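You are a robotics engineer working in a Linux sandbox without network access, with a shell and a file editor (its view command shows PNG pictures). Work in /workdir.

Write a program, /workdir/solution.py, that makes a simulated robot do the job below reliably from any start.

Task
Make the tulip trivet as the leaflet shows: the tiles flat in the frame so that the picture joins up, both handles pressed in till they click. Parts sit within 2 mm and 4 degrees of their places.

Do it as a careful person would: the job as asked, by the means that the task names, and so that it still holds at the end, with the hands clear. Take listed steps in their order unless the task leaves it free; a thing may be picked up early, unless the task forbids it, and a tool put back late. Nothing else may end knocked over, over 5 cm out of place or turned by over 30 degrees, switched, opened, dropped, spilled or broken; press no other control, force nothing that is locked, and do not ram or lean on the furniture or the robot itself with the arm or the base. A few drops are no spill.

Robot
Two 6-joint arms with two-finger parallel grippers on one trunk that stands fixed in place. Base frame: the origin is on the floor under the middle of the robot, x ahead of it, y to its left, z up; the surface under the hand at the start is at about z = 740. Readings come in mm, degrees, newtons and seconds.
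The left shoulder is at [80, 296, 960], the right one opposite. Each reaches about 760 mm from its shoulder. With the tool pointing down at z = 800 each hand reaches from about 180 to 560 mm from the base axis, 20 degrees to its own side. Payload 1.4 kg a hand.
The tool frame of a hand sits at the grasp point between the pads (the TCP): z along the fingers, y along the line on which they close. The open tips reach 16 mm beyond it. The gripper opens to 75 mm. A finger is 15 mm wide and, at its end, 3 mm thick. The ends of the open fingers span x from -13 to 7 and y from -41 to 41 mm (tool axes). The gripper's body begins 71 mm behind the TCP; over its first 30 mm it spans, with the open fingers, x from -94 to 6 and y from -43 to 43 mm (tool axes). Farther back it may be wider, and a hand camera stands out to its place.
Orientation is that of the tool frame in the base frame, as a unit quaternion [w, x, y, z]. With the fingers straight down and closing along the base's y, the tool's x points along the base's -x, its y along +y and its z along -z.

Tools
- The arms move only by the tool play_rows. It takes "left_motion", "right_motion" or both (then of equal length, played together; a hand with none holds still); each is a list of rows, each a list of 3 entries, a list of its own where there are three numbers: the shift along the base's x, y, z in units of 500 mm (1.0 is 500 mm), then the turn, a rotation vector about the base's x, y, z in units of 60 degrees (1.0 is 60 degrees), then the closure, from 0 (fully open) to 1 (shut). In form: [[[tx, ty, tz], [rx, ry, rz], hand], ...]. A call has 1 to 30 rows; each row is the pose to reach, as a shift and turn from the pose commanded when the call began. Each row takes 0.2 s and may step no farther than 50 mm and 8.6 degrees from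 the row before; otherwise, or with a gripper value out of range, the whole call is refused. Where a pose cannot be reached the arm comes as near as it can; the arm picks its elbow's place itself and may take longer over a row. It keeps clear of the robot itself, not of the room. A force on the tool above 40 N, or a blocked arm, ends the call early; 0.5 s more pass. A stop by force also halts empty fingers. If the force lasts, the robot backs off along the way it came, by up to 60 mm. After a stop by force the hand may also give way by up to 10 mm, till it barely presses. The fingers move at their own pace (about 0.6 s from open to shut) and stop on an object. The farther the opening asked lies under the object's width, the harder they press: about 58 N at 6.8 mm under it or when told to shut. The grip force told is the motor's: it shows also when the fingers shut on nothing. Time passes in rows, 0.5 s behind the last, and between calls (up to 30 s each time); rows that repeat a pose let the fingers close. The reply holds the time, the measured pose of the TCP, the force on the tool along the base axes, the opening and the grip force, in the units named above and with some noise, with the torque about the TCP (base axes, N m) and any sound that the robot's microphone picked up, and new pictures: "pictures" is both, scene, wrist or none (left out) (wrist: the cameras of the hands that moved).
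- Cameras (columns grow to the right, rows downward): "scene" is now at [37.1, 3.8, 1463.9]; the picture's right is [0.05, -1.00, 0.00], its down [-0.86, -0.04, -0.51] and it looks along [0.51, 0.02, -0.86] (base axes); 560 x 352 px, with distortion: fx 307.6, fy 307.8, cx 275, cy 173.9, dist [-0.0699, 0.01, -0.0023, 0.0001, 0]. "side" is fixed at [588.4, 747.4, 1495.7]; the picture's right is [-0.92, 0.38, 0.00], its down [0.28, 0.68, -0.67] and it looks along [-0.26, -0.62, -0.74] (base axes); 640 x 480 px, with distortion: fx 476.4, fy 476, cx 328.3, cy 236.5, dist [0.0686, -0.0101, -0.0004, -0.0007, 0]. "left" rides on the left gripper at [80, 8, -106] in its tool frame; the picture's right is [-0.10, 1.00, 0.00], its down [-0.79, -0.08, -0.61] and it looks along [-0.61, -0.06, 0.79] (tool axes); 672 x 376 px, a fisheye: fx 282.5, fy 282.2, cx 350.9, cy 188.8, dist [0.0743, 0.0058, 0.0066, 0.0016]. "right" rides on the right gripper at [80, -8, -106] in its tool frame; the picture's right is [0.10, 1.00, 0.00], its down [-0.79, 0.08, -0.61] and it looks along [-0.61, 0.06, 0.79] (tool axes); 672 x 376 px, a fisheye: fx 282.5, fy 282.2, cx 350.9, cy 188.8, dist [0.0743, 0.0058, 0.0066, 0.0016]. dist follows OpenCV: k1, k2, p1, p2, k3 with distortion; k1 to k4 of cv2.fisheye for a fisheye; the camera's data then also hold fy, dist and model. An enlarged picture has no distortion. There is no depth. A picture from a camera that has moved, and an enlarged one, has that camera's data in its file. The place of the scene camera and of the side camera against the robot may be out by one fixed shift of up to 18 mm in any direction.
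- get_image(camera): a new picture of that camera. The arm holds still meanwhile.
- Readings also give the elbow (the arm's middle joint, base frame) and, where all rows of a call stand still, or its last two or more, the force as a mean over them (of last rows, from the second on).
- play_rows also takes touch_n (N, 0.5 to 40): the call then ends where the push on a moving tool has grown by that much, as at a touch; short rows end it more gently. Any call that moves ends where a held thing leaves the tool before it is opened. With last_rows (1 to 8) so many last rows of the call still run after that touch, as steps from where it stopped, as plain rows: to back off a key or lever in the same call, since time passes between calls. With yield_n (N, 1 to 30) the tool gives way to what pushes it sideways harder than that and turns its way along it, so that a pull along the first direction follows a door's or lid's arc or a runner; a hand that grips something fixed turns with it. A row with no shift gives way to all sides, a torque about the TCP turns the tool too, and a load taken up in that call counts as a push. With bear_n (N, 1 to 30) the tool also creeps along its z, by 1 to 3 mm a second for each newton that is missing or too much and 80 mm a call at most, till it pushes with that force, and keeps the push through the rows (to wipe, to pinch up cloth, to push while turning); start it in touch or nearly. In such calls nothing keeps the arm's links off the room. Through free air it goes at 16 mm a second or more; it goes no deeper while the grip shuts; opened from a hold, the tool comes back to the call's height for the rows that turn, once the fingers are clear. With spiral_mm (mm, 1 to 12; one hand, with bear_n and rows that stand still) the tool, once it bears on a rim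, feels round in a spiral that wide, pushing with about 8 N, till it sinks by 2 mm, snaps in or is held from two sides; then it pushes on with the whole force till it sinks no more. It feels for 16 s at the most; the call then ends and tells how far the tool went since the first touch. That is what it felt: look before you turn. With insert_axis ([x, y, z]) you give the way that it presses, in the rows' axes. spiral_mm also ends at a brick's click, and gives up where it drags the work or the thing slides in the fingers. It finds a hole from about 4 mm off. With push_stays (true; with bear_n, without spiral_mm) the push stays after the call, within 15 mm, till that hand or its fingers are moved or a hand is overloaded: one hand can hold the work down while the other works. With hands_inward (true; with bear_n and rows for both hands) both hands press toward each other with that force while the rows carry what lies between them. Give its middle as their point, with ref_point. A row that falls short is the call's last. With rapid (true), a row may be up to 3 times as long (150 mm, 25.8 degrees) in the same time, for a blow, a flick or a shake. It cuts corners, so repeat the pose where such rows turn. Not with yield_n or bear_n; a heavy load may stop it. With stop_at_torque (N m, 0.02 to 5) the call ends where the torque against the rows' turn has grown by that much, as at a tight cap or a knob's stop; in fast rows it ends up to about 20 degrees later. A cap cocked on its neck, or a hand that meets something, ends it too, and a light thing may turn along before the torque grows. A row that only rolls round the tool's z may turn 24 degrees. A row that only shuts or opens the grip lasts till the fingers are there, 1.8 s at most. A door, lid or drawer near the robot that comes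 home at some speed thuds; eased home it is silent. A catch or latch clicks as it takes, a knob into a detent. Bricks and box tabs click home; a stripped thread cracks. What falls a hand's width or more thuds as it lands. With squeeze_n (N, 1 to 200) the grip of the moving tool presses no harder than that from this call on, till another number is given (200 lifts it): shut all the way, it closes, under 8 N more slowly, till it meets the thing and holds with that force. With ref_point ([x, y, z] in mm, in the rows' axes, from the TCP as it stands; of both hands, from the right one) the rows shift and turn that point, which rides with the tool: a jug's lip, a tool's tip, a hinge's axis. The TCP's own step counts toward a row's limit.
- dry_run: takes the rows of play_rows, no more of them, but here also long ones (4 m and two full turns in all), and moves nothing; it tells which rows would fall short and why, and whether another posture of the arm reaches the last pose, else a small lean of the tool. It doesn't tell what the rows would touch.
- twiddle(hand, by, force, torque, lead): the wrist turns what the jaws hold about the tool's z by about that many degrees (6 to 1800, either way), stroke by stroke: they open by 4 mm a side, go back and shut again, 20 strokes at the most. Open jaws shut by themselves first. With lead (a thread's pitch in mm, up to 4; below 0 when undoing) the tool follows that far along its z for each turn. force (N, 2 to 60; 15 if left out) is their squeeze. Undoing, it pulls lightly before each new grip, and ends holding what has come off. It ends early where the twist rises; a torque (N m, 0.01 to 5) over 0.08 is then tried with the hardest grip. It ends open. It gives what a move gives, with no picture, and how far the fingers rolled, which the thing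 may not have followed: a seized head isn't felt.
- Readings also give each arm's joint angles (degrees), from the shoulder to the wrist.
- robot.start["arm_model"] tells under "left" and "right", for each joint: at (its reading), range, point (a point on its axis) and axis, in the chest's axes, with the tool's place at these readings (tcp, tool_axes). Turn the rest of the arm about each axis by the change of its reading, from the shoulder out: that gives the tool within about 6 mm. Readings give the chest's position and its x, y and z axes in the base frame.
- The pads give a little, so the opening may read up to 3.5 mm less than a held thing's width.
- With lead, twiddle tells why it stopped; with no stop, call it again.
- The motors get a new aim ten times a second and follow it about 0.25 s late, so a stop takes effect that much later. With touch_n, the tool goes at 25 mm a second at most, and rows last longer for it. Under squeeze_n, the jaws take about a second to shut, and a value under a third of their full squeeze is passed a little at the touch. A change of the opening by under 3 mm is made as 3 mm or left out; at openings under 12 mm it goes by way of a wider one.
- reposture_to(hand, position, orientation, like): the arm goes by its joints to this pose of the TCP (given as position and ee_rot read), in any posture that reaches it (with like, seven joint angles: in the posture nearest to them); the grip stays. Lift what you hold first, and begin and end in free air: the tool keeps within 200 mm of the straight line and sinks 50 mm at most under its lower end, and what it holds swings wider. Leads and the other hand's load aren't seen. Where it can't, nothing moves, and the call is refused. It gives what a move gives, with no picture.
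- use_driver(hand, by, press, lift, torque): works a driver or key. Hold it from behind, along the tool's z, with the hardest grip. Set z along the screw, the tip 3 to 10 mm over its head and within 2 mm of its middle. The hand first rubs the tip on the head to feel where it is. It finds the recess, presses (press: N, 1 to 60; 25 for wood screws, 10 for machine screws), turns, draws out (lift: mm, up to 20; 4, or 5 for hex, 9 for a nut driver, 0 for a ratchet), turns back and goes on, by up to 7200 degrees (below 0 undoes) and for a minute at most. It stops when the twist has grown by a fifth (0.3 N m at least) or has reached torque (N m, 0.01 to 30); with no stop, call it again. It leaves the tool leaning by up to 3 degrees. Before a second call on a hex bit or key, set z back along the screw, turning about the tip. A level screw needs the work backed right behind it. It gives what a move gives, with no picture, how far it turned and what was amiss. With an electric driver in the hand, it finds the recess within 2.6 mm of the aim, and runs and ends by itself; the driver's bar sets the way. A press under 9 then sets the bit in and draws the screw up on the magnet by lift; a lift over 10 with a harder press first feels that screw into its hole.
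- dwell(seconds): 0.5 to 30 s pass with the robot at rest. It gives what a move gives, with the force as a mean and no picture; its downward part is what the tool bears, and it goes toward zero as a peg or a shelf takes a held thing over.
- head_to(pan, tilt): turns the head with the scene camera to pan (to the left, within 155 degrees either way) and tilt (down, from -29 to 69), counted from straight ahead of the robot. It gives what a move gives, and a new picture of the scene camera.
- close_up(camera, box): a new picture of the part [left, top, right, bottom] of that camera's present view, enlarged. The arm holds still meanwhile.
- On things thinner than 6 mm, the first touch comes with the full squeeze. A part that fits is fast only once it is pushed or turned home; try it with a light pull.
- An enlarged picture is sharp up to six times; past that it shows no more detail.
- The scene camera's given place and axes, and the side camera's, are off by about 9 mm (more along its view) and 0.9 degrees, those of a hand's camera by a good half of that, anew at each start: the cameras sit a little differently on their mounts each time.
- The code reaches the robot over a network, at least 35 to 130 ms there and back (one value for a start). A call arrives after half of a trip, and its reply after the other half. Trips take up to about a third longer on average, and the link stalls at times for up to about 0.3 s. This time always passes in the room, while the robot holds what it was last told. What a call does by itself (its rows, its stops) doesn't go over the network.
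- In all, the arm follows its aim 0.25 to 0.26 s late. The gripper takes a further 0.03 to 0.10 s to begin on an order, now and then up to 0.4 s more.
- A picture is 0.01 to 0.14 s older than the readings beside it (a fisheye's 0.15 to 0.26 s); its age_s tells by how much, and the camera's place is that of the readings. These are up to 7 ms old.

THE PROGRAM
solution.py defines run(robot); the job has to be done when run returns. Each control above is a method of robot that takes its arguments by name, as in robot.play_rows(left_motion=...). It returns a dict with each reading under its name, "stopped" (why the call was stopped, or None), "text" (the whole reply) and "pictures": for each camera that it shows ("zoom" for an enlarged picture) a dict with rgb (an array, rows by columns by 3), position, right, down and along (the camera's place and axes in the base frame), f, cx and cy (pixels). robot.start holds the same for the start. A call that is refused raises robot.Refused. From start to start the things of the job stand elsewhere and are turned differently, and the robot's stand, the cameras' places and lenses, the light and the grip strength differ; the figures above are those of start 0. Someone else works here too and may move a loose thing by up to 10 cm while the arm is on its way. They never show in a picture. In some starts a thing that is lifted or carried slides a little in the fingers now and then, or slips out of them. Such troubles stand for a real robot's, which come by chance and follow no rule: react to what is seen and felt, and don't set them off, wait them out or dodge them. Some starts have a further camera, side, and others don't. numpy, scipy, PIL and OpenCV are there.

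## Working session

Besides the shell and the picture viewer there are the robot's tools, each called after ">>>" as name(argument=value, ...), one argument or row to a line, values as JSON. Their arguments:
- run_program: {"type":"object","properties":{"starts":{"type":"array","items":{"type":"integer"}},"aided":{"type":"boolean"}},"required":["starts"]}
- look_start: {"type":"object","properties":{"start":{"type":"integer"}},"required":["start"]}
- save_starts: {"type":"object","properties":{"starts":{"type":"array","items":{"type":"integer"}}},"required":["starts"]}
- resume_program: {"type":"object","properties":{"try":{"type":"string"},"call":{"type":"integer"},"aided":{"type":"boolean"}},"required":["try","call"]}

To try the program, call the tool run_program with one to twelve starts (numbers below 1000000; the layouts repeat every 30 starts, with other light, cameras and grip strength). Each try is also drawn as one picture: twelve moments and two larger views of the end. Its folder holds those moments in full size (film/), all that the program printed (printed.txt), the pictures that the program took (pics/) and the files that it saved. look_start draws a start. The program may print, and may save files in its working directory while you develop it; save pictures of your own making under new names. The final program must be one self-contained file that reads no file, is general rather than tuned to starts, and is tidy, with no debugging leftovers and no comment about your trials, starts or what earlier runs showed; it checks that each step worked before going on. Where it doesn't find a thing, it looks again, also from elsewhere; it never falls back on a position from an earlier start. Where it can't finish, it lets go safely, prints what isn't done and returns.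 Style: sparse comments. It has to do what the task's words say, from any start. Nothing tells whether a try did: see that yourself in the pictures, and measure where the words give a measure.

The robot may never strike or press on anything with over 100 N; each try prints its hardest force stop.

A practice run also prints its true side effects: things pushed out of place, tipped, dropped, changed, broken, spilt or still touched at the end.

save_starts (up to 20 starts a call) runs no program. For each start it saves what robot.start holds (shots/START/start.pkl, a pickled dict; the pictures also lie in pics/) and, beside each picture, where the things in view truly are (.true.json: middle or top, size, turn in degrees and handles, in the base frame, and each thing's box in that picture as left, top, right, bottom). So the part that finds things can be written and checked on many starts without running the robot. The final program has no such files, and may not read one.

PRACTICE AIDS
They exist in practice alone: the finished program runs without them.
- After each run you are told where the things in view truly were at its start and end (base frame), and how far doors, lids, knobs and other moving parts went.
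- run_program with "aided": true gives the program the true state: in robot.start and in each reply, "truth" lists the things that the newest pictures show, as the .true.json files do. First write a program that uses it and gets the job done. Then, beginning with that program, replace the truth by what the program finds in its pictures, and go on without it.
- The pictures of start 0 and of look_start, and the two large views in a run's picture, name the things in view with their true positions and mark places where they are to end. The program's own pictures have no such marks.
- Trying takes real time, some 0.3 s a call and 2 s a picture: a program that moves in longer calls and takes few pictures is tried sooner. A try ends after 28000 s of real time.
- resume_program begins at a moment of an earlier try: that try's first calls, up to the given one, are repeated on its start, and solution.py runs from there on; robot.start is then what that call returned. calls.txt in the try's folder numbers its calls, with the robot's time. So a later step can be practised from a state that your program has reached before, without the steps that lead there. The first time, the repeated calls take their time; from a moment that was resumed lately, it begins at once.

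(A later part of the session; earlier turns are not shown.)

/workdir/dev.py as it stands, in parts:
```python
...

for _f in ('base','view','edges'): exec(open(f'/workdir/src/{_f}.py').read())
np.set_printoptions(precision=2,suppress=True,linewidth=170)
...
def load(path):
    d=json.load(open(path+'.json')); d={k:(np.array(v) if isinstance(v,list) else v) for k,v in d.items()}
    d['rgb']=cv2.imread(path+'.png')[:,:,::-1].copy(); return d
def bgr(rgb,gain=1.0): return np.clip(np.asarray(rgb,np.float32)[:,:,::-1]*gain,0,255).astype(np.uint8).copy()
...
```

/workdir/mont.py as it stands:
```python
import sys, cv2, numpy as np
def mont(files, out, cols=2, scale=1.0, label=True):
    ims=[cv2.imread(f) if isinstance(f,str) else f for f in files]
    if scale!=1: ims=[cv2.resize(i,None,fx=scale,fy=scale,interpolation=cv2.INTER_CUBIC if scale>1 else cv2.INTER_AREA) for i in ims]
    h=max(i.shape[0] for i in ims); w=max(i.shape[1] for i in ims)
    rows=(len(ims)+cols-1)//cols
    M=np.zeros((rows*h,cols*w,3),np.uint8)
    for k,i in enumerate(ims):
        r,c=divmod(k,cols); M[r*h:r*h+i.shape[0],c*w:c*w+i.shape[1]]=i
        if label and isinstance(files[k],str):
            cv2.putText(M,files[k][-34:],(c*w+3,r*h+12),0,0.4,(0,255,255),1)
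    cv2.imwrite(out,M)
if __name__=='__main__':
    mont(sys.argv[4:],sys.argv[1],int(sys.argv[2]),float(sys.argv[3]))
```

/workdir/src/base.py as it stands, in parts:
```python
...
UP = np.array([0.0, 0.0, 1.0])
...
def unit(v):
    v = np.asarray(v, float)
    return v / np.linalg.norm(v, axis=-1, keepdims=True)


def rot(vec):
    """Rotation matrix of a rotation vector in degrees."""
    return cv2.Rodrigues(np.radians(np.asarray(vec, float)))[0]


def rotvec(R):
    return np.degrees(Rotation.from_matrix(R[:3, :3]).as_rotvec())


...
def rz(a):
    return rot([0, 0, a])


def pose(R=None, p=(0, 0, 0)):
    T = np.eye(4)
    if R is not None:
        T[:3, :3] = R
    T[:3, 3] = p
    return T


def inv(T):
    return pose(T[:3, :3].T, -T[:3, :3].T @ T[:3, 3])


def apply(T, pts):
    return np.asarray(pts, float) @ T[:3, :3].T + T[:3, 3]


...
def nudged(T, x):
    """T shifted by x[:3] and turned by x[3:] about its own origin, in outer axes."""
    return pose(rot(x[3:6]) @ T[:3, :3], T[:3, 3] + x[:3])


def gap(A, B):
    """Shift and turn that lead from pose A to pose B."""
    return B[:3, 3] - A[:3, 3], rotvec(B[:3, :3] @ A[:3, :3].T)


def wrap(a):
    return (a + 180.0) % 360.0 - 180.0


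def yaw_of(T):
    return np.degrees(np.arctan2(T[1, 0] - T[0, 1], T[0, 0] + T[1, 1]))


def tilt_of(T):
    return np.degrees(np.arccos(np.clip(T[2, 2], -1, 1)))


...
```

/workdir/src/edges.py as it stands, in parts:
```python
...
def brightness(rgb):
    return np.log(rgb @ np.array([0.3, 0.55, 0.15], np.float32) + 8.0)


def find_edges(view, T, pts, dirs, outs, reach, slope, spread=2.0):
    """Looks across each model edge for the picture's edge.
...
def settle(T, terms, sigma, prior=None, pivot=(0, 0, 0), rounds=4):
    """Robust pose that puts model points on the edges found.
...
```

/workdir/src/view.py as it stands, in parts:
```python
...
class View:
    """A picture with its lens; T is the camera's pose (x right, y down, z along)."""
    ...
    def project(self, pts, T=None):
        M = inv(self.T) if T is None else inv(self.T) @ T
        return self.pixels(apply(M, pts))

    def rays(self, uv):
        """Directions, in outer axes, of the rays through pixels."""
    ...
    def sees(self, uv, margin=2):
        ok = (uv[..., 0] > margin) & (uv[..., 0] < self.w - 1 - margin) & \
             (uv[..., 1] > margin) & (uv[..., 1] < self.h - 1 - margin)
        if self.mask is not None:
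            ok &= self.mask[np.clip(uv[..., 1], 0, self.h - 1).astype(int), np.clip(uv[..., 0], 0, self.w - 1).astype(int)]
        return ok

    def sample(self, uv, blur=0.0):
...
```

View /workdir/v/a.png

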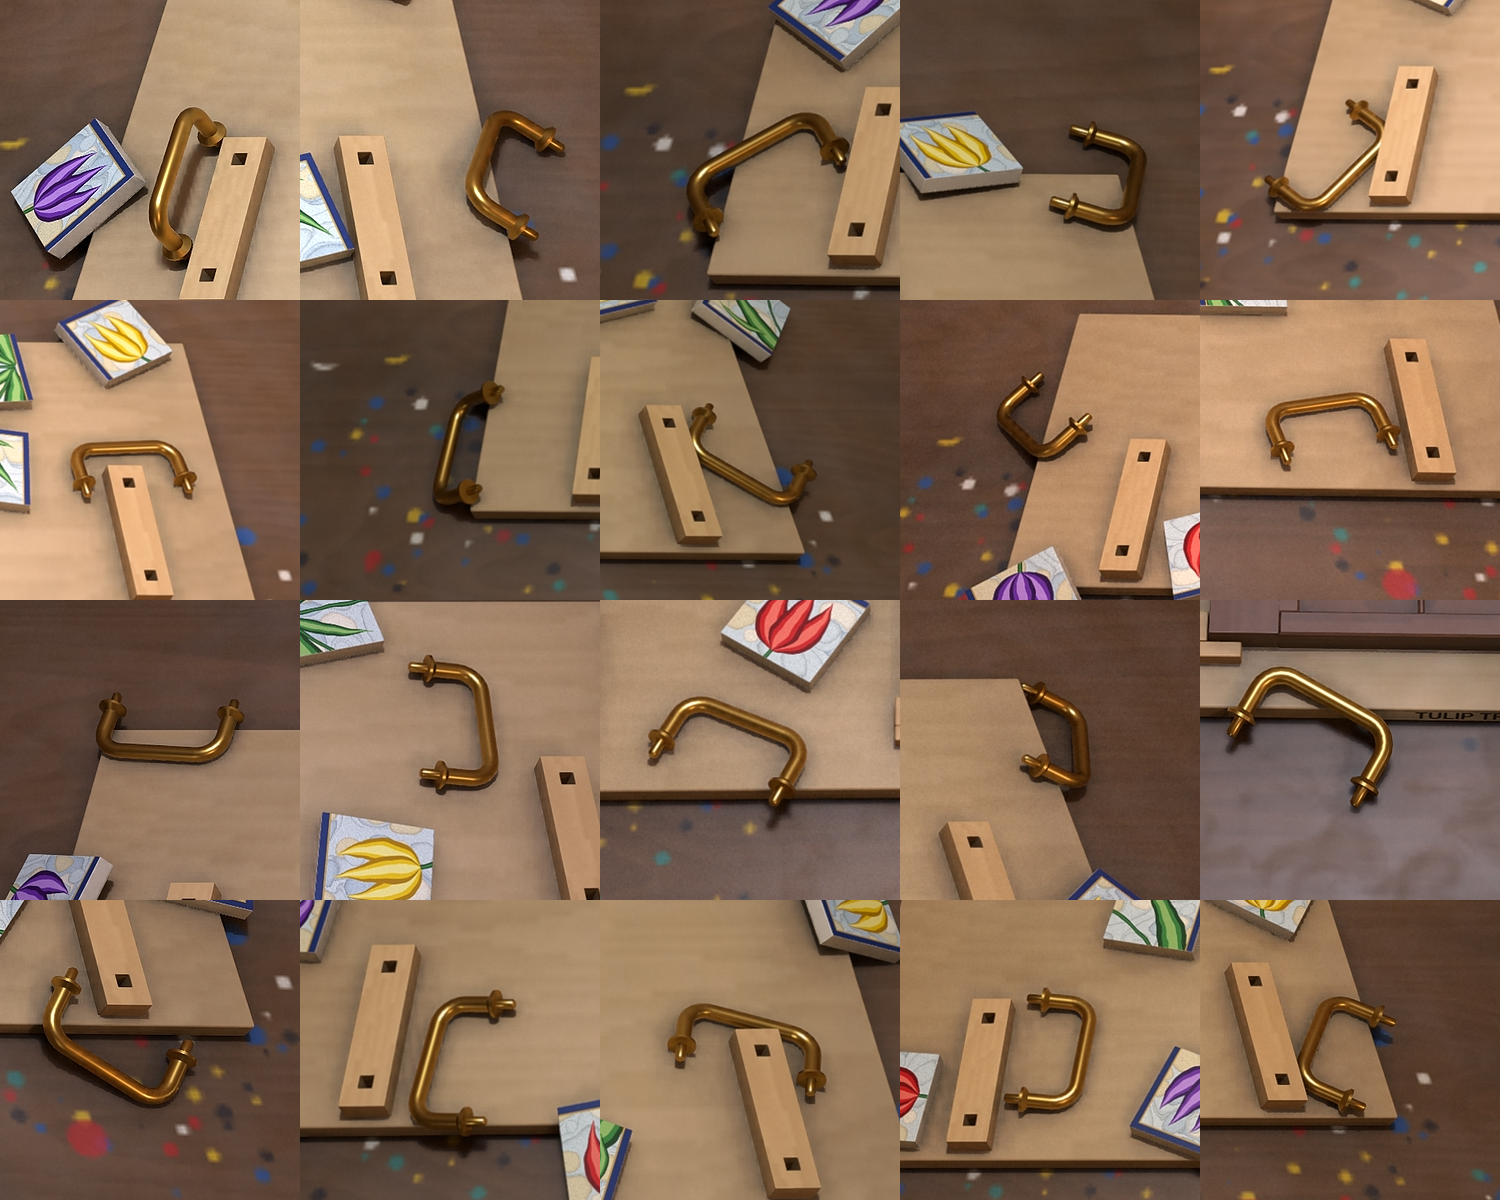

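View /workdir/v/b.png

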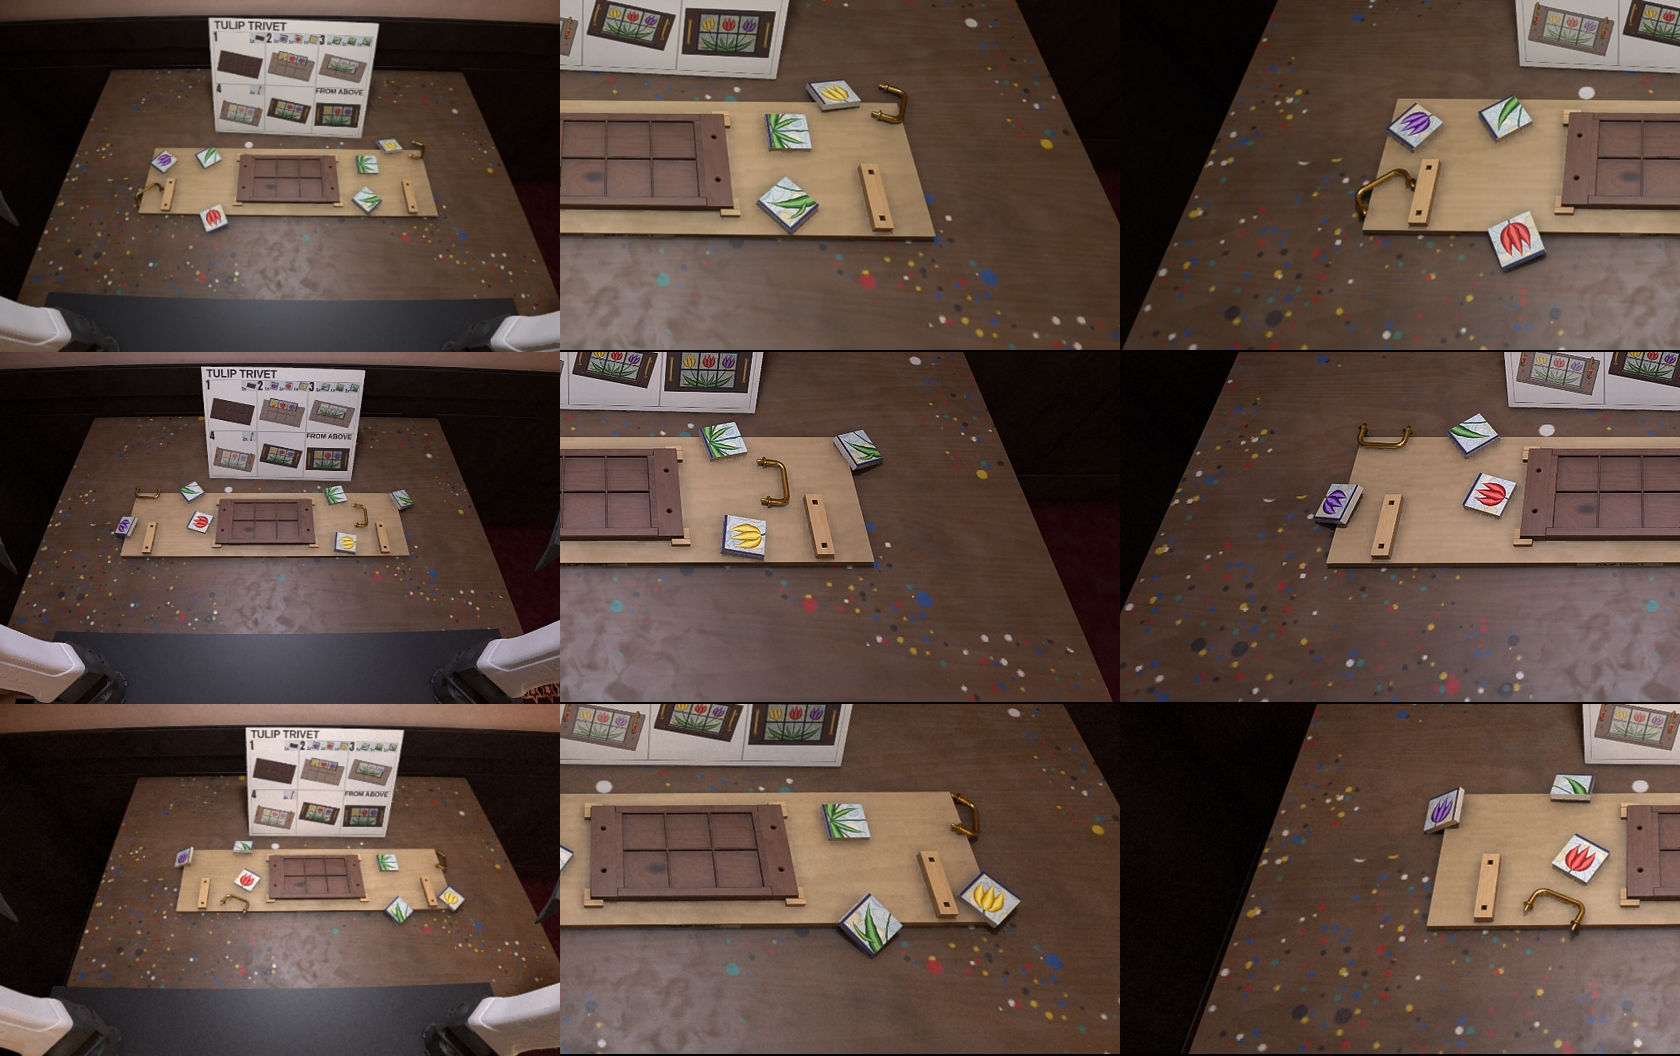

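```bash
cd /workdir; cat > src/kit.py <<'EOF'


# ---------------------------------------------------------------- the kit: board and frame
# Kit axes: origin on the board under the frame's middle, x away from the robot, y to its left.

BOARD, BOARD_THICK = (100.0, 370.0), 13.0
FRAME, FRAME_TOP, POCKET_FLOOR, PITCH = (69.0, 127.0), 14.0, 9.0, 58.0
HOLE_X, HOLE_Y = 32.0, 111.0
HOLDER, HOLDER_AT, HOLDER_TOP = (44.0, 10.0), (-45.0, 300.0), 12.0
TABLE_Z = 740.0


def box_outline(half, eye, top, foot, step, corner, centre=(0, 0), bevel=0.0):
    """Points, tangents and outward directions along a box's outline as seen from eye."""
    pts, dirs, outs = [], [], []
    for axis, sign in ((0, 1), (0, -1), (1, 1), (1, -1)):
        out, along = sign * np.eye(3)[axis], np.eye(3)[1 - axis]
        n = int(2 * (half[1 - axis] - corner) / step) + 1
        t = np.linspace(-1, 1, n) * (half[1 - axis] - corner)
        p = np.append(centre, top) + out * half[axis] + t[:, None] * along
        if (eye - p[0]) @ out > 0:
            p[:, 2] = foot
        else:
            sight = eye - p[0]
            graze = unit(out * sight[2] - UP * (sight @ out))
            p += bevel * (graze - out - UP)
        pts.append(p)
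        dirs.append(np.tile(along, (n, 1)))
        outs.append(np.tile(out, (n, 1)))
    return np.concatenate(pts), np.concatenate(dirs), np.concatenate(outs)


def hole_outlines(eye):
    """The far rims of the four bores, where the countersink meets the dark."""
    pts, dirs, outs = [], [], []
    for x in (-HOLE_X, HOLE_X):
        for y in (-HOLE_Y, HOLE_Y):
            c = np.array([x, y, FRAME_TOP - 2.0])
            sight = c - eye
            steep = np.hypot(*sight[:2]) < -0.9 * sight[2]
            a = np.arctan2(sight[1], sight[0]) + np.radians(np.arange(-180, 180, 30) if steep else np.arange(-75, 76, 30))
            out = np.stack([np.cos(a), np.sin(a), 0 * a], 1)
            pts.append(c + 2.5 * out)
            dirs.append(np.cross(UP, out))
            outs.append(out)
    return np.concatenate(pts), np.concatenate(dirs), np.concatenate(outs)


def kit_terms(view, K, reach):
    eye = apply(inv(K), view.T[:3, 3])
    parts = [(box_outline(FRAME, eye, FRAME_TOP, 0.0, 3.0, 21.0, bevel=0.5), rising, 1.0, 2.0),
             (box_outline(BOARD, eye, 0.0, 0.0, 8.0, 4.0, bevel=0.5), falling, 0.7, 2.0)]
    if reach < 5:
        parts.append((hole_outlines(eye), rising, 1.0, 0.3))
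    terms, count = [], 0.0
    for (pts, dirs, outs), slope, worth, spread in parts:
        seen = view.sees(view.project(pts, K), 4)
        if spread < 1:
            seen &= np.linalg.norm(pts - eye, axis=1) < 0.8 * view.f[0]
        if seen.any():
            uv, nor, strength = find_edges(view, K, pts[seen], dirs[seen], outs[seen], reach, slope, spread)
            terms.append((view, pts[seen], uv, nor, worth * np.clip(strength / 0.06 - 0.3, 0, 1)))
            count += worth * seen.sum()
    return terms, count


def fit_kit(views, K, reaches, prior=None, pivot=(0, 0, 0)):
    """The kit's pose as the views show it, the share of its edges found, and the fit's stiffness."""
    for reach in reaches:
        found = [kit_terms(v, K, reach) for v in views]
        terms = [t for f in found for t in f[0]]
        if not terms:
            return K, 0.0, np.zeros((6, 6))
        K, misfit, H = settle(K, terms, max(0.6, reach / 3), prior, pivot)
    weight = np.concatenate([t[4] for t in terms])
    return K, (weight * (np.abs(misfit) < 1.0)).sum() / sum(f[1] for f in found), H


def top_view(view, T, xs, ys):
    """The plane z = 0 of T as seen from above, rows along xs and columns along ys."""
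    grid = np.stack([*np.meshgrid(xs, ys, indexing='ij'), np.zeros((len(xs), len(ys)))], -1)
    uv = view.project(grid, T)
    return view.sample(uv), view.sees(uv)


def search_kit(view):
    """The kit's rough pose: a light board with a dark frame in its middle."""
    step = 4.0
    x, y = np.meshgrid(np.arange(-124, 125, step), np.arange(-392, 393, step), indexing='ij')
    board = (np.abs(x) < BOARD[0]) & (np.abs(y) < BOARD[1])
    frame = (np.abs(x) < FRAME[0]) & (np.abs(y) < FRAME[1])
    pattern = (board & ~frame).astype(np.float32)
    xs, ys = np.arange(-380, 381, step), np.arange(-760, 761, step)
    best = (0.0, None)
    for yaw in range(-30, 31, 3):
        T = pose(rz(yaw), [480, 0, TABLE_Z + BOARD_THICK])
        match = cv2.matchTemplate(brightness(top_view(view, T, xs, ys)[0]), pattern, cv2.TM_CCOEFF_NORMED)
        _, score, _, (j, i) = cv2.minMaxLoc(match)
        if score > best[0]:
            best = (score, T @ pose(None, [xs[i] - x[0, 0], ys[j] - y[0, 0], 0]))
    return best[1]
EOF
sed -i "s/for _f in ('base','view','edges')/for _f in ('base','view','edges','kit')/" dev.py
cat >> dev.py <<'EOF'
def things(l):
    t=l['truth']; return t['things'] if isinstance(t,dict) else t
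def true_kit(s):
    for k in (s,s%30,s%30+30):
        for f in glob.glob(f'/workdir/shots/{k}/pics/*.true.json'):
            for t in json.load(open(f))['things']:
                if t['name']=='kit board': return pose(None,t['centre'][:2]+[753])
def survey(s,run='008'):
    L=pickle.load(open(f'/workdir/runs/{run}_start{s}/log.pkl','rb'))
    V=[View(l['pic']) for l in L]
    K=search_kit(V[0]); K,q,_=fit_kit(V[:1],K,(8,4,2)); 
    for v in V: v.T=V[0].T
    K,q,_=fit_kit(V[:3],K,(4,2,2))
    return L,V,K,q
EOF
python3 - <<'EOF'
exec(open('dev.py').read())
acc=[]
for s in range(10):
    t=time.time(); L,V,K,q=survey(s); Kt=true_kit(s)
    print(s,K[:3,3],rotvec(K),round(q,2),None if Kt is None else K[:3,3]-Kt[:3,3],round(time.time()-t,2))
    xs=np.arange(20,-110,-0.25); 
    for sg,v in ((-1,V[1]),(1,V[2])):
        im,ok=top_view(v,K@pose(None,[0,0,12]),xs,sg*np.arange(270,330,0.25)); acc.append(im)
A=np.median(acc[0::2],0);B=np.median(acc[1::2],0)
L,V,K,q=survey(5)
C=top_view(V[1],K@pose(None,[0,0,10]),np.arange(-35,-95,-0.25),np.arange(-90,-150,-0.25))[0]
cv2.imwrite('v/a.png',np.hstack([bgr(A,1.3),bgr(B,1.3),np.vstack([bgr(C,1.3),np.zeros((280,240,3),np.uint8)])]))
EOF
```

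```text
0 [457.81  57.84 763.8 ] [-0.84 -0.02 -0.  ] 0.97 [-20.19 -22.16  10.8 ] 0.26
1 [455.14 -33.14 769.74] [-0.32  0.3  -0.87] 0.96 [-22.86 -13.14  16.74] 0.26
2 [469.    -7.7  752.88] [ 0.61  0.78 -0.22] 0.95 [-9.   12.3  -0.12] 0.25
3 [ 479.4  -124.67  748.27] [ 0.52 -0.37 -0.33] 0.9 [ 1.4  -4.67 -4.73] 0.19
4 [491.44  -9.15 763.26] [ 0.3  -0.21 -0.64] 0.96 [13.44 10.85 10.26] 0.2
5 [492.94  24.86 755.57] [ 0.56 -0.13  0.41] 0.96 [14.94 -5.14  2.57] 0.23
6 [ 468.67 -110.82  778.77] [-0.1   0.42  0.34] 0.94 None 0.2
7 [479.73 -52.66 767.49] [ 1.4   0.13 -0.15] 0.94 [ 1.73 17.34 14.49] 0.2
8 [477.5  -20.56 750.37] [-0.43  0.79  0.65] 0.94 [-0.5  -0.56 -2.63] 0.19
9 [479.33 -67.88 750.78] [-0.56  0.3  -0.34] 0.96 [ 1.33  2.12 -2.22] 0.2
```

View /workdir/v/a.png

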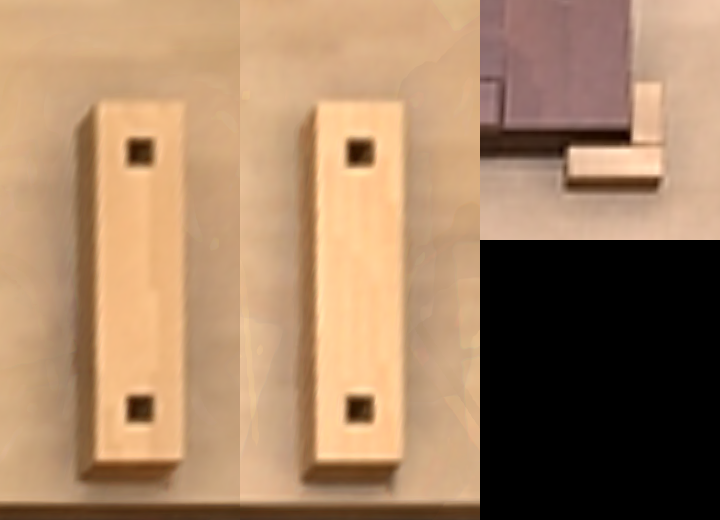

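```bash
cd /workdir; cat > t_tmpl.py <<'EOF'
exec(open('dev.py').read())
NAMES=['yellow tulip','red tulip','purple tulip','two-leaf','stem','one-leaf']
S={n:[] for n in NAMES}
g=np.arange(32,-32.01,-0.25)
for s in range(10):
    L,V,K,q=survey(s); Kt=true_kit(s)
    if Kt is None: Kt=pose(None,[478,-120,753])
    board=np.median(top_view(V[0],K,np.arange(-90,90,4.),np.arange(140,280,4.))[0].reshape(-1,3),0)
    for l,v in zip(L,V):
        if 'tile' not in l['tag']: continue
        t=[t for t in things(L[0]) if t['name']==l['tag']][0]
        if t['tilt']>0: continue
        T=K@inv(Kt)@pose(rz(t['yaw']+90),t['centre'][:2]+[763])
        S[l['tag'][:-5]].append([v,T,s])
def feat(im):
    f=np.log(im+10); f=cv2.GaussianBlur(f,(0,0),2.5)-cv2.GaussianBlur(f,(0,0),10); return f
inner=(np.abs(g)<24.5)[:,None]&(np.abs(g)<24.5)[None]
out=[];tm={}
for n in NAMES:
    X=S[n]
    for it in range(5):
        ims=[top_view(v,T,g,g)[0] for v,T,s in X]
        ref=feat(ims[0]) if it==0 else np.mean([feat(i) for i in ims],0)
        for e in X:
            for k in range(4):
                M=lambda x:e[1]@pose(rz(x[2]),[x[0],x[1],0])
                f=lambda x:feat(top_view(e[0],M(x),g,g)[0])[inner].ravel()
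                r=f(np.zeros(3))-ref[inner].ravel(); J=np.stack([(f(d)-f(-d))/0.6 for d in np.eye(3)*0.3],1)
                e[1]=M(-np.linalg.lstsq(J,r,rcond=None)[0])
    # centre by the outline: only sides turned away from the camera (top edge against the board)
    rows=[];rhs=[]
    for v,T,s in X:
        eye=apply(inv(T),v.T[:3,3]); P,D,O=box_outline((27,27),eye,0,0,1.5,4)
        uv,nor,st=find_edges(v,T,P,D,O,3,lambda c:np.linalg.norm(np.diff(np.log(c+10),axis=1),axis=2))
        hit=apply(inv(T),v.T[:3,3])[None]; d=v.rays(uv)@T[:3,:3]; hit=hit-d*hit[:,2:]/d[:,2:]
        off=((hit-P)*O).sum(1)
        for p,o,f,w in zip(P,O,off,st):
            if w>0.08: rows.append([o[0],o[1],np.radians(np.cross(p,o)[2]),1]); rhs.append(f)
    rows=np.array(rows);rhs=np.array(rhs)
    r=least_squares(lambda x:rows@x-rhs,np.zeros(4),loss='cauchy',f_scale=0.15)
    print(n,len(X),r.x,np.median(np.abs(r.fun)))
    for e in X: e[1]=e[1]@pose(rz(r.x[2]),[r.x[0],r.x[1],0])
    ims=np.array([top_view(v,T,g,g)[0] for v,T,s in X]); ims=ims/np.percentile(ims[:,inner],80,axis=1)[:,None,None]*215
    tm[n]=ims.mean(0); out.append(bgr(tm[n]))
pickle.dump(tm,open('tmpl0.pkl','wb'))
for o in out: cv2.rectangle(o,(20,20),(236,236),(0,0,255),1)
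mont(out,'v/a.png',3,1.6)
EOF
python3 t_tmpl.py
```

```text
yellow tulip 7 [ 0.48 -0.79  0.36 -0.22] 0.1506089885686674
red tulip 6 [-0.77  0.04 -0.47 -0.1 ] 0.1254461528780101
purple tulip 5 [-0.03 -0.12 -0.11 -0.25] 0.10834196939222379
two-leaf 6 [ 0.14 -0.24  0.28 -0.19] 0.1426228927601611
stem 8 [ 0.46  0.18  0.08 -0.03] 0.2068893889096829
one-leaf 9 [ 0.71 -0.33  0.1  -0.16] 0.1472589491629687
```

View /workdir/v/a.png

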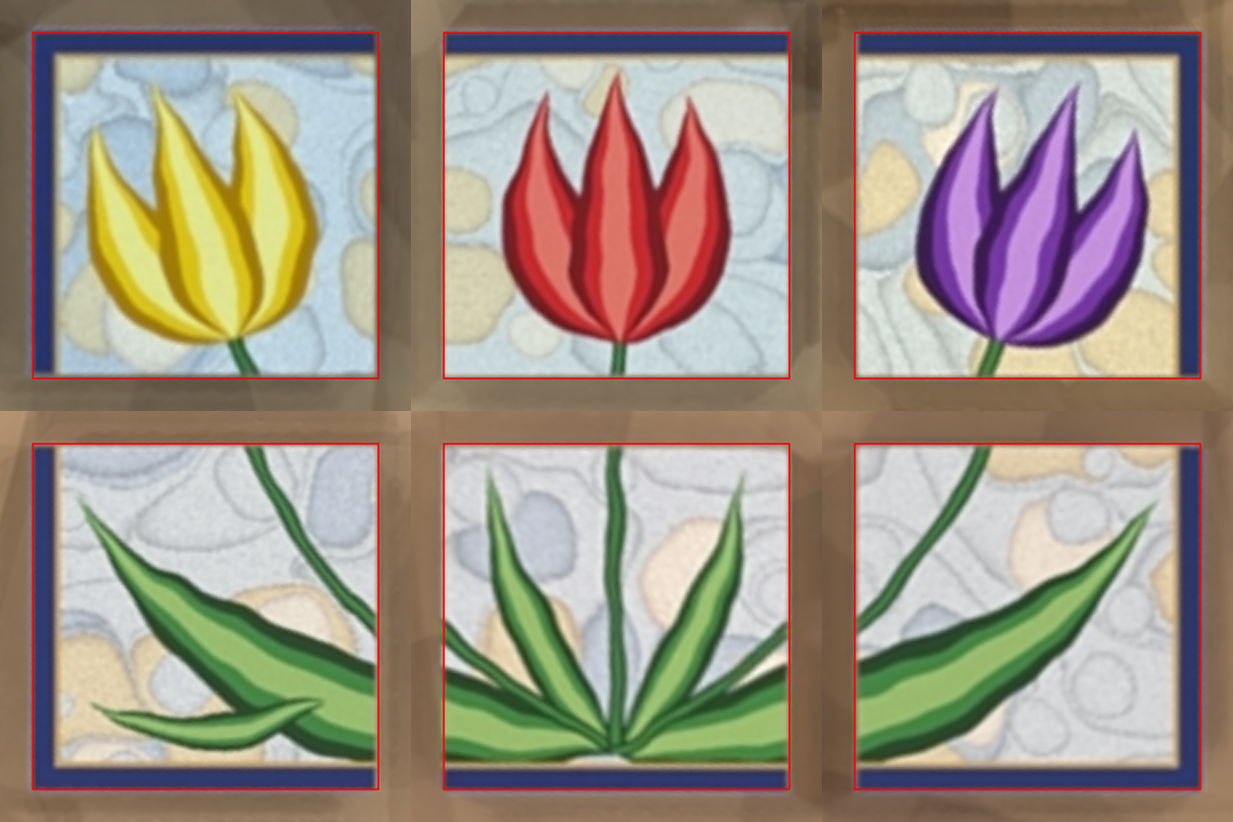

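```bash
cd /workdir; cat > mkpic.py <<'EOF'
import pickle, numpy as np, cv2, base64, textwrap, sys
tm=pickle.load(open(sys.argv[1],'rb'))
NAMES=['yellow tulip','red tulip','purple tulip','two-leaf','stem','one-leaf']
T=[]
for n in NAMES:
    a=tm[n][20:237,20:237]; a=(a[1:,1:]+a[:-1,1:]+a[1:,:-1]+a[:-1,:-1])/4
    a=cv2.resize(a.astype(np.float32),(54,54),interpolation=cv2.INTER_AREA)
    sat=a.max(-1)-a.min(-1); w=(a.min(-1)>np.percentile(a.min(-1),60))
    T.append(a/np.median(a[w],0)*205)
P=np.vstack([np.hstack(T[:3]),np.hstack(T[3:])])
ok,buf=cv2.imencode('.jpg',np.clip(P[:,:,::-1],0,255).astype(np.uint8),[cv2.IMWRITE_JPEG_QUALITY,72,cv2.IMWRITE_JPEG_OPTIMIZE,1,cv2.IMWRITE_JPEG_SAMPLING_FACTOR,cv2.IMWRITE_JPEG_SAMPLING_FACTOR_444])
s=base64.b64encode(buf).decode(); print(len(s))
open('src/picture.py','w').write('\n\n# The finished picture as the leaflet shows it from above: a JPEG with one pixel to the millimetre.\nPICTURE = """\n'+'\n'.join(textwrap.wrap(s,118))+'\n"""\n')
EOF
python3 mkpic.py tmpl0.pkl; sed -i '1s/^/import base64\n/' src/base.py
cat > src/tile.py <<'EOF'


# ---------------------------------------------------------------- seeing tiles
# Tile axes: origin in the middle of the painted face, x to the picture's top, y to its left.

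TILES = ('yellow tulip', 'red tulip', 'purple tulip', 'two-leaf', 'stem', 'one-leaf')
TILE_HALF, TILE_THICK = 27.0, 10.0
CELL = {name: (1 - k // 3 * 2, 1 - k % 3) for k, name in enumerate(TILES)}
FACE_GRID = np.arange(26.5, -27, -1.0)
ARTWORK = cv2.imdecode(np.frombuffer(base64.b64decode(PICTURE), np.uint8), cv2.IMREAD_COLOR)[:, :, ::-1]
FACES = {name: np.log(ARTWORK[k // 3 * 54:k // 3 * 54 + 54, k % 3 * 54:k % 3 * 54 + 54].astype(np.float32) + 14)
         for k, name in enumerate(TILES)}


def seat_of(name):
    """A tile's place in the kit's axes."""
    row, column = CELL[name]
    return pose(None, [row * PITCH / 2, column * PITCH, POCKET_FLOOR + TILE_THICK])


def detail(image, valid, fine, coarse):
    """Band-pass of the valid part of an image, which takes out light and shade."""
    v = valid.astype(np.float32)

    def smooth(s):
        return cv2.GaussianBlur(image * v[..., None], (0, 0), s, borderType=cv2.BORDER_CONSTANT) / \
            (cv2.GaussianBlur(v, (0, 0), s, borderType=cv2.BORDER_CONSTANT)[..., None] + 1e-4)
    return smooth(fine) - smooth(coarse)


def log_patch(view, T, xs, ys):
    grid = np.stack([*np.meshgrid(xs, ys, indexing='ij'), np.zeros((len(xs), len(ys)))], -1)
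    uv = view.project(grid, T)
    scale = view.f[0] / np.linalg.norm(T[:3, 3] - view.T[:3, 3]) * abs(xs[1] - xs[0])
    rgb = view.sample(uv, round(0.35 * scale * 2) / 2 if scale > 1.5 else 0.0)
    seen = view.sees(uv)
    level = np.percentile(rgb[seen], 80) if seen.any() else 200.0
    return np.log(rgb + 0.07 * level + 1), seen, grid


def fit_tile(view, name, T, bands=((2.0, 9.0), (1.0, 5.0), (0.6, 3.0)), sure=(20.0, 20.0)):
    """Refines a tile's pose on its painted face; gives the pose and how alike the face looks."""
    start, alike = T, 0.0
    inner = np.zeros((54, 54), bool)
    inner[1:-1, 1:-1] = True
    stiff = np.diag(1 / np.concatenate([np.broadcast_to(sure[0], 3), np.broadcast_to(sure[1], 3)]) ** 2)
    for fine, coarse in bands:
        for _ in range(8):
            patch, seen, grid = log_patch(view, T, FACE_GRID, FACE_GRID)
            valid = seen & inner
            eye = apply(inv(T), view.T[:3, 3])
            if valid.mean() < 0.35 or eye[2] < 0.12 * np.linalg.norm(eye):
                return T, 0.0
            got, want = detail(patch, valid, fine, coarse), detail(FACES[name], valid, fine, coarse)
            a, b = got[valid], want[valid]
            alike = float((a * b).sum() / np.sqrt((a * a).sum() * (b * b).sum() + 1e-9))
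            gain = np.sqrt(cv2.GaussianBlur((want ** 2).sum(-1) * valid, (0, 0), 10) /
                           (cv2.GaussianBlur((got ** 2).sum(-1) * valid, (0, 0), 10) + 1e-9))
            got = got * gain[..., None]
            du, dv = (-g[valid] for g in np.gradient((got + want) / 2, axis=(0, 1)))
            p = grid[valid]
            moves = np.stack([np.tile(a, (len(p), 1)) for a in T[:3, :3]] +
                             [np.radians(np.cross(a, p)) for a in T[:3, :3]], 1)
            sight = p - eye
            slide = moves[..., :2] - moves[..., 2:] * (sight[:, :2] / sight[:, 2:])[:, None]
            J = du[..., None] * slide[:, None, :, 0] + dv[..., None] * slide[:, None, :, 1]
            r = (got - want)[valid]
            size = np.linalg.norm(r, axis=1)
            noise = np.percentile(size, 75) + 0.01
            w = 1 / (1 + (size / (2 * noise)) ** 2) / (3 * noise) ** 2 / max(1.0, 2 * fine) ** 2
            Jw = (J * w[:, None, None]).reshape(-1, 6)
            x = -np.linalg.solve(Jw.T @ J.reshape(-1, 6) + stiff, Jw.T @ r.ravel() + stiff @ np.concatenate(gap(start, T)))
            T = nudged(T, x / max(1.0, np.abs(x).max() / 6))
            if np.abs(x).max() < 0.05 * fine:
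                break
    return T, alike


def match_tile(view, names, T, radius, turns, leans):
    """Best rough (likeness, name, pose) among shifts, turns and leans about the pose T."""
    xs = np.arange(round(radius / 2) + 13, -round(radius / 2) - 14, -1) * 2.0
    full = np.ones((27, 27), bool)
    small = {n: detail(cv2.resize(FACES[n], (27, 27), interpolation=cv2.INTER_AREA), full, 0.9, 8.0) for n in names}
    quarters = range(4) if max(turns) - min(turns) > 60 else (0,)
    best = (-1.0, None, T)
    for lean in leans:
        for turn in turns:
            M = pose(rot(lean) @ T[:3, :3] @ rz(turn), T[:3, 3])
            patch, seen, _ = log_patch(view, M, xs, xs)
            patch = detail(patch, seen, 0.9, 12.0) * seen[..., None]
            for n in names:
                for k in quarters:
                    match = cv2.matchTemplate(patch, np.ascontiguousarray(np.rot90(small[n], k)), cv2.TM_CCOEFF_NORMED)
                    _, score, _, (j, i) = cv2.minMaxLoc(np.nan_to_num(match))
                    if score > best[0]:
                        best = (score, n, M @ pose(rz(90 * k), [xs[i + 13], xs[j + 13], 0]))
    return best


LEVEL = [(0, 0, 0)]
LEANS = [(20 * np.cos(a), 20 * np.sin(a), 0) for a in np.arange(8) * np.pi / 4]
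ALL_TURNS = range(0, 90, 10)


def identify_tile(view, names, point, radius=24):
    """(likeness, name, pose) of the tile near a point, whichever way it lies."""
    best = (0.0, None, None)
    for leans in (LEVEL, LEANS[::2], LEANS[1::2]):
        score, name, T = match_tile(view, names, pose(None, point), radius, ALL_TURNS, leans)
        if score > 0.25:
            T, alike = fit_tile(view, name, T, ((2.0, 9.0), (1.0, 5.0)), ((30.0, 30.0, 2.0), 12.0))
            if alike > best[0] and tilt_of(T) < 50:
                best = (alike, name, T)
        if best[0] > 0.85:
            break
    return best


def peaks(score, count, spacing):
    top = (score == cv2.dilate(score, np.ones((spacing, spacing), np.uint8))) & (score > 0)
    at = np.argwhere(top)
    return at[np.argsort(-score[top])[:count]]


def table_map(views, z, step):
    """The table top from above, pieced together from the views."""
    xs, ys = np.arange(190, 760, step), np.arange(-700, 700, step)
    image, have = np.zeros((len(xs), len(ys), 3), np.float32), np.zeros((len(xs), len(ys)), bool)
    for v in sorted(views, key=lambda v: v.f[0]):
        rgb, seen = top_view(v, pose(None, [0, 0, z]), xs, ys)
        image[seen], have = rgb[seen], have | seen
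    return image, have, xs, ys


def best_view(views, point, size=45.0):
    """The sharpest view that shows all round a point."""
    ring = point + size * np.array([[1, 1, 0], [1, -1, 0], [-1, 1, 0], [-1, -1, 0]])
    return max(views, key=lambda v: (v.sees(v.project(ring)).sum(), v.f[0]))


def find_tiles(views, names):
    """Poses of those of the named tiles that the views show."""
    z = TABLE_Z + BOARD_THICK + TILE_THICK - 2
    image, have, xs, ys = table_map(views, z, 2.5)
    r, g, b = np.moveaxis(np.log(image + 0.25 * np.median(image[have]) + 1), -1, 0)
    light = cv2.GaussianBlur(g, (0, 0), 6) - np.median(g[have])
    tints = ((TILES[:1], np.minimum(r, g) - b), (TILES[1:2], r - np.maximum(g, b)),
             (TILES[2:3], np.minimum(r + 0.3, b) - g), (TILES[3:], g - np.maximum(r, b)))
    found = {}
    for group, tint in tints:
        group = [n for n in group if n in names]
        tint = np.clip(tint - np.median(tint[have]) - 0.1, 0, 0.5) * have
        score = cv2.GaussianBlur(tint, (0, 0), 3.5) * np.clip(light + 0.3, 0.05, 1.0)
        for i, j in peaks(score, 10 if group else 0, 15):
            point = np.array([xs[i], ys[j], z])
            if any(np.linalg.norm(T[:2, 3] - point[:2]) < 25 for _, T in found.values()):
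                continue
            alike, name, T = identify_tile(best_view(views, point), group, point)
            if alike > max(0.62, found.get(name, (0,))[0]):
                found[name] = (alike, T)
            if all(found.get(n, (0,))[0] > 0.78 for n in group):
                break
    return {n: T for n, (_, T) in found.items()}
EOF
sed -i "s/for _f in ('base','view','edges','kit')/for _f in ('base','picture','view','edges','kit','tile')/" dev.py
cat >> dev.py <<'EOF'
def world(s,run='008'):
    L,V,K,q=survey(s,run); Kt=true_kit(s)
    if Kt is None: Kt=pose(None,{6:[478,-120,753],12:[478,-20,753],15:[528,80,753]}[s%30])
    for v in V: v.T=Kt@inv(K)@v.T
    return L,V,Kt
EOF
cat > t_tile.py <<'EOF'
exec(open('dev.py').read())
for s in map(int,sys.argv[2:]):
    L,V,K=world(s,sys.argv[1]); t0=time.time(); F=find_tiles(V[:3],TILES); t0=time.time()-t0
    print('start',s,round(t0,1),len(F))
    for t in things(L[0]):
        if 'tile' not in t['name']: continue
        n=t['name'][:-5]
        if n not in F: print('  MISSING',n); continue
        T=F[n]; v=best_view(V[:3],T[:3,3]); a0=fit_tile(v,n,T,((1.0,5.0),))[1]
        v=[v for l,v in zip(L,V) if l['tag']==t['name']][0]; T2,a=fit_tile(v,n,T,sure=((30,30,4),12))
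        e=lambda T:np.r_[apply(T,[0,0,-5])-t['centre'],wrap(yaw_of(T)-90-t['yaw']),tilt_of(T)-t['tilt']]
        if np.abs(e(T)).max()>2.5 or a0<0.85 or np.abs(e(T2)).max()>2: print('  %-13s'%n,t['tilt'],round(a0,2),e(T),round(a,2),e(T2))
EOF
python3 t_tile.py 008 0 1 2 3 4 5 6 7 8 9
```

```text
8848
start 0 1.4 6
start 1 0.7 6
  stem          0 0.97 [ 1.47 -1.22 -1.83  0.25  0.38] 0.99 [ 1.74 -1.18 -2.27  0.13  0.16]
start 2 0.7 6
  stem          0 0.97 [ 2.23 -0.32 -1.75  0.09  0.48] 0.99 [ 2.13 -0.02 -1.58  0.09  0.22]
start 3 2.0 6
  one-leaf      0 0.98 [ 1.89 -0.1  -2.77  0.41  1.74] 0.99 [ 1.84  0.03 -2.22  0.22  0.77]
start 4 1.2 6
  two-leaf      19 0.96 [-1.5   0.41  2.55  0.89 -0.06] 0.98 [-0.03 -0.52  1.12  0.59 -0.31]
start 5 0.9 6
start 6 5.9 5
  yellow tulip  0 0.98 [ 0.87 -0.99 -2.31  0.58  0.4 ] 0.98 [ 1.44 -1.49 -3.18  0.62  0.47]
  MISSING purple tulip
  stem          0 0.97 [ 1.25 -1.67 -1.92  0.3   0.4 ] 0.99 [ 2.97 -2.6  -4.14  0.24  0.31]
start 7 0.6 6
  red tulip     19 0.98 [-0.11 -0.67  0.73  1.83  0.18] 0.99 [-0.85 -1.25  2.19  1.81  0.27]
  one-leaf      0 0.99 [ 1.4   0.18 -1.71 -0.01  0.71] 0.99 [ 2.34  0.49 -2.74  0.07  0.48]
start 8 0.9 6
  two-leaf      0 0.98 [ 1.42 -0.78 -2.4  -0.39  1.03] 0.99 [ 1.37 -0.56 -2.1  -0.35  0.64]
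  stem          0 0.97 [ 1.58 -0.3  -1.91 -0.37  0.45] 0.99 [ 1.84 -0.33 -2.08 -0.48  0.2 ]
start 9 0.7 6
```

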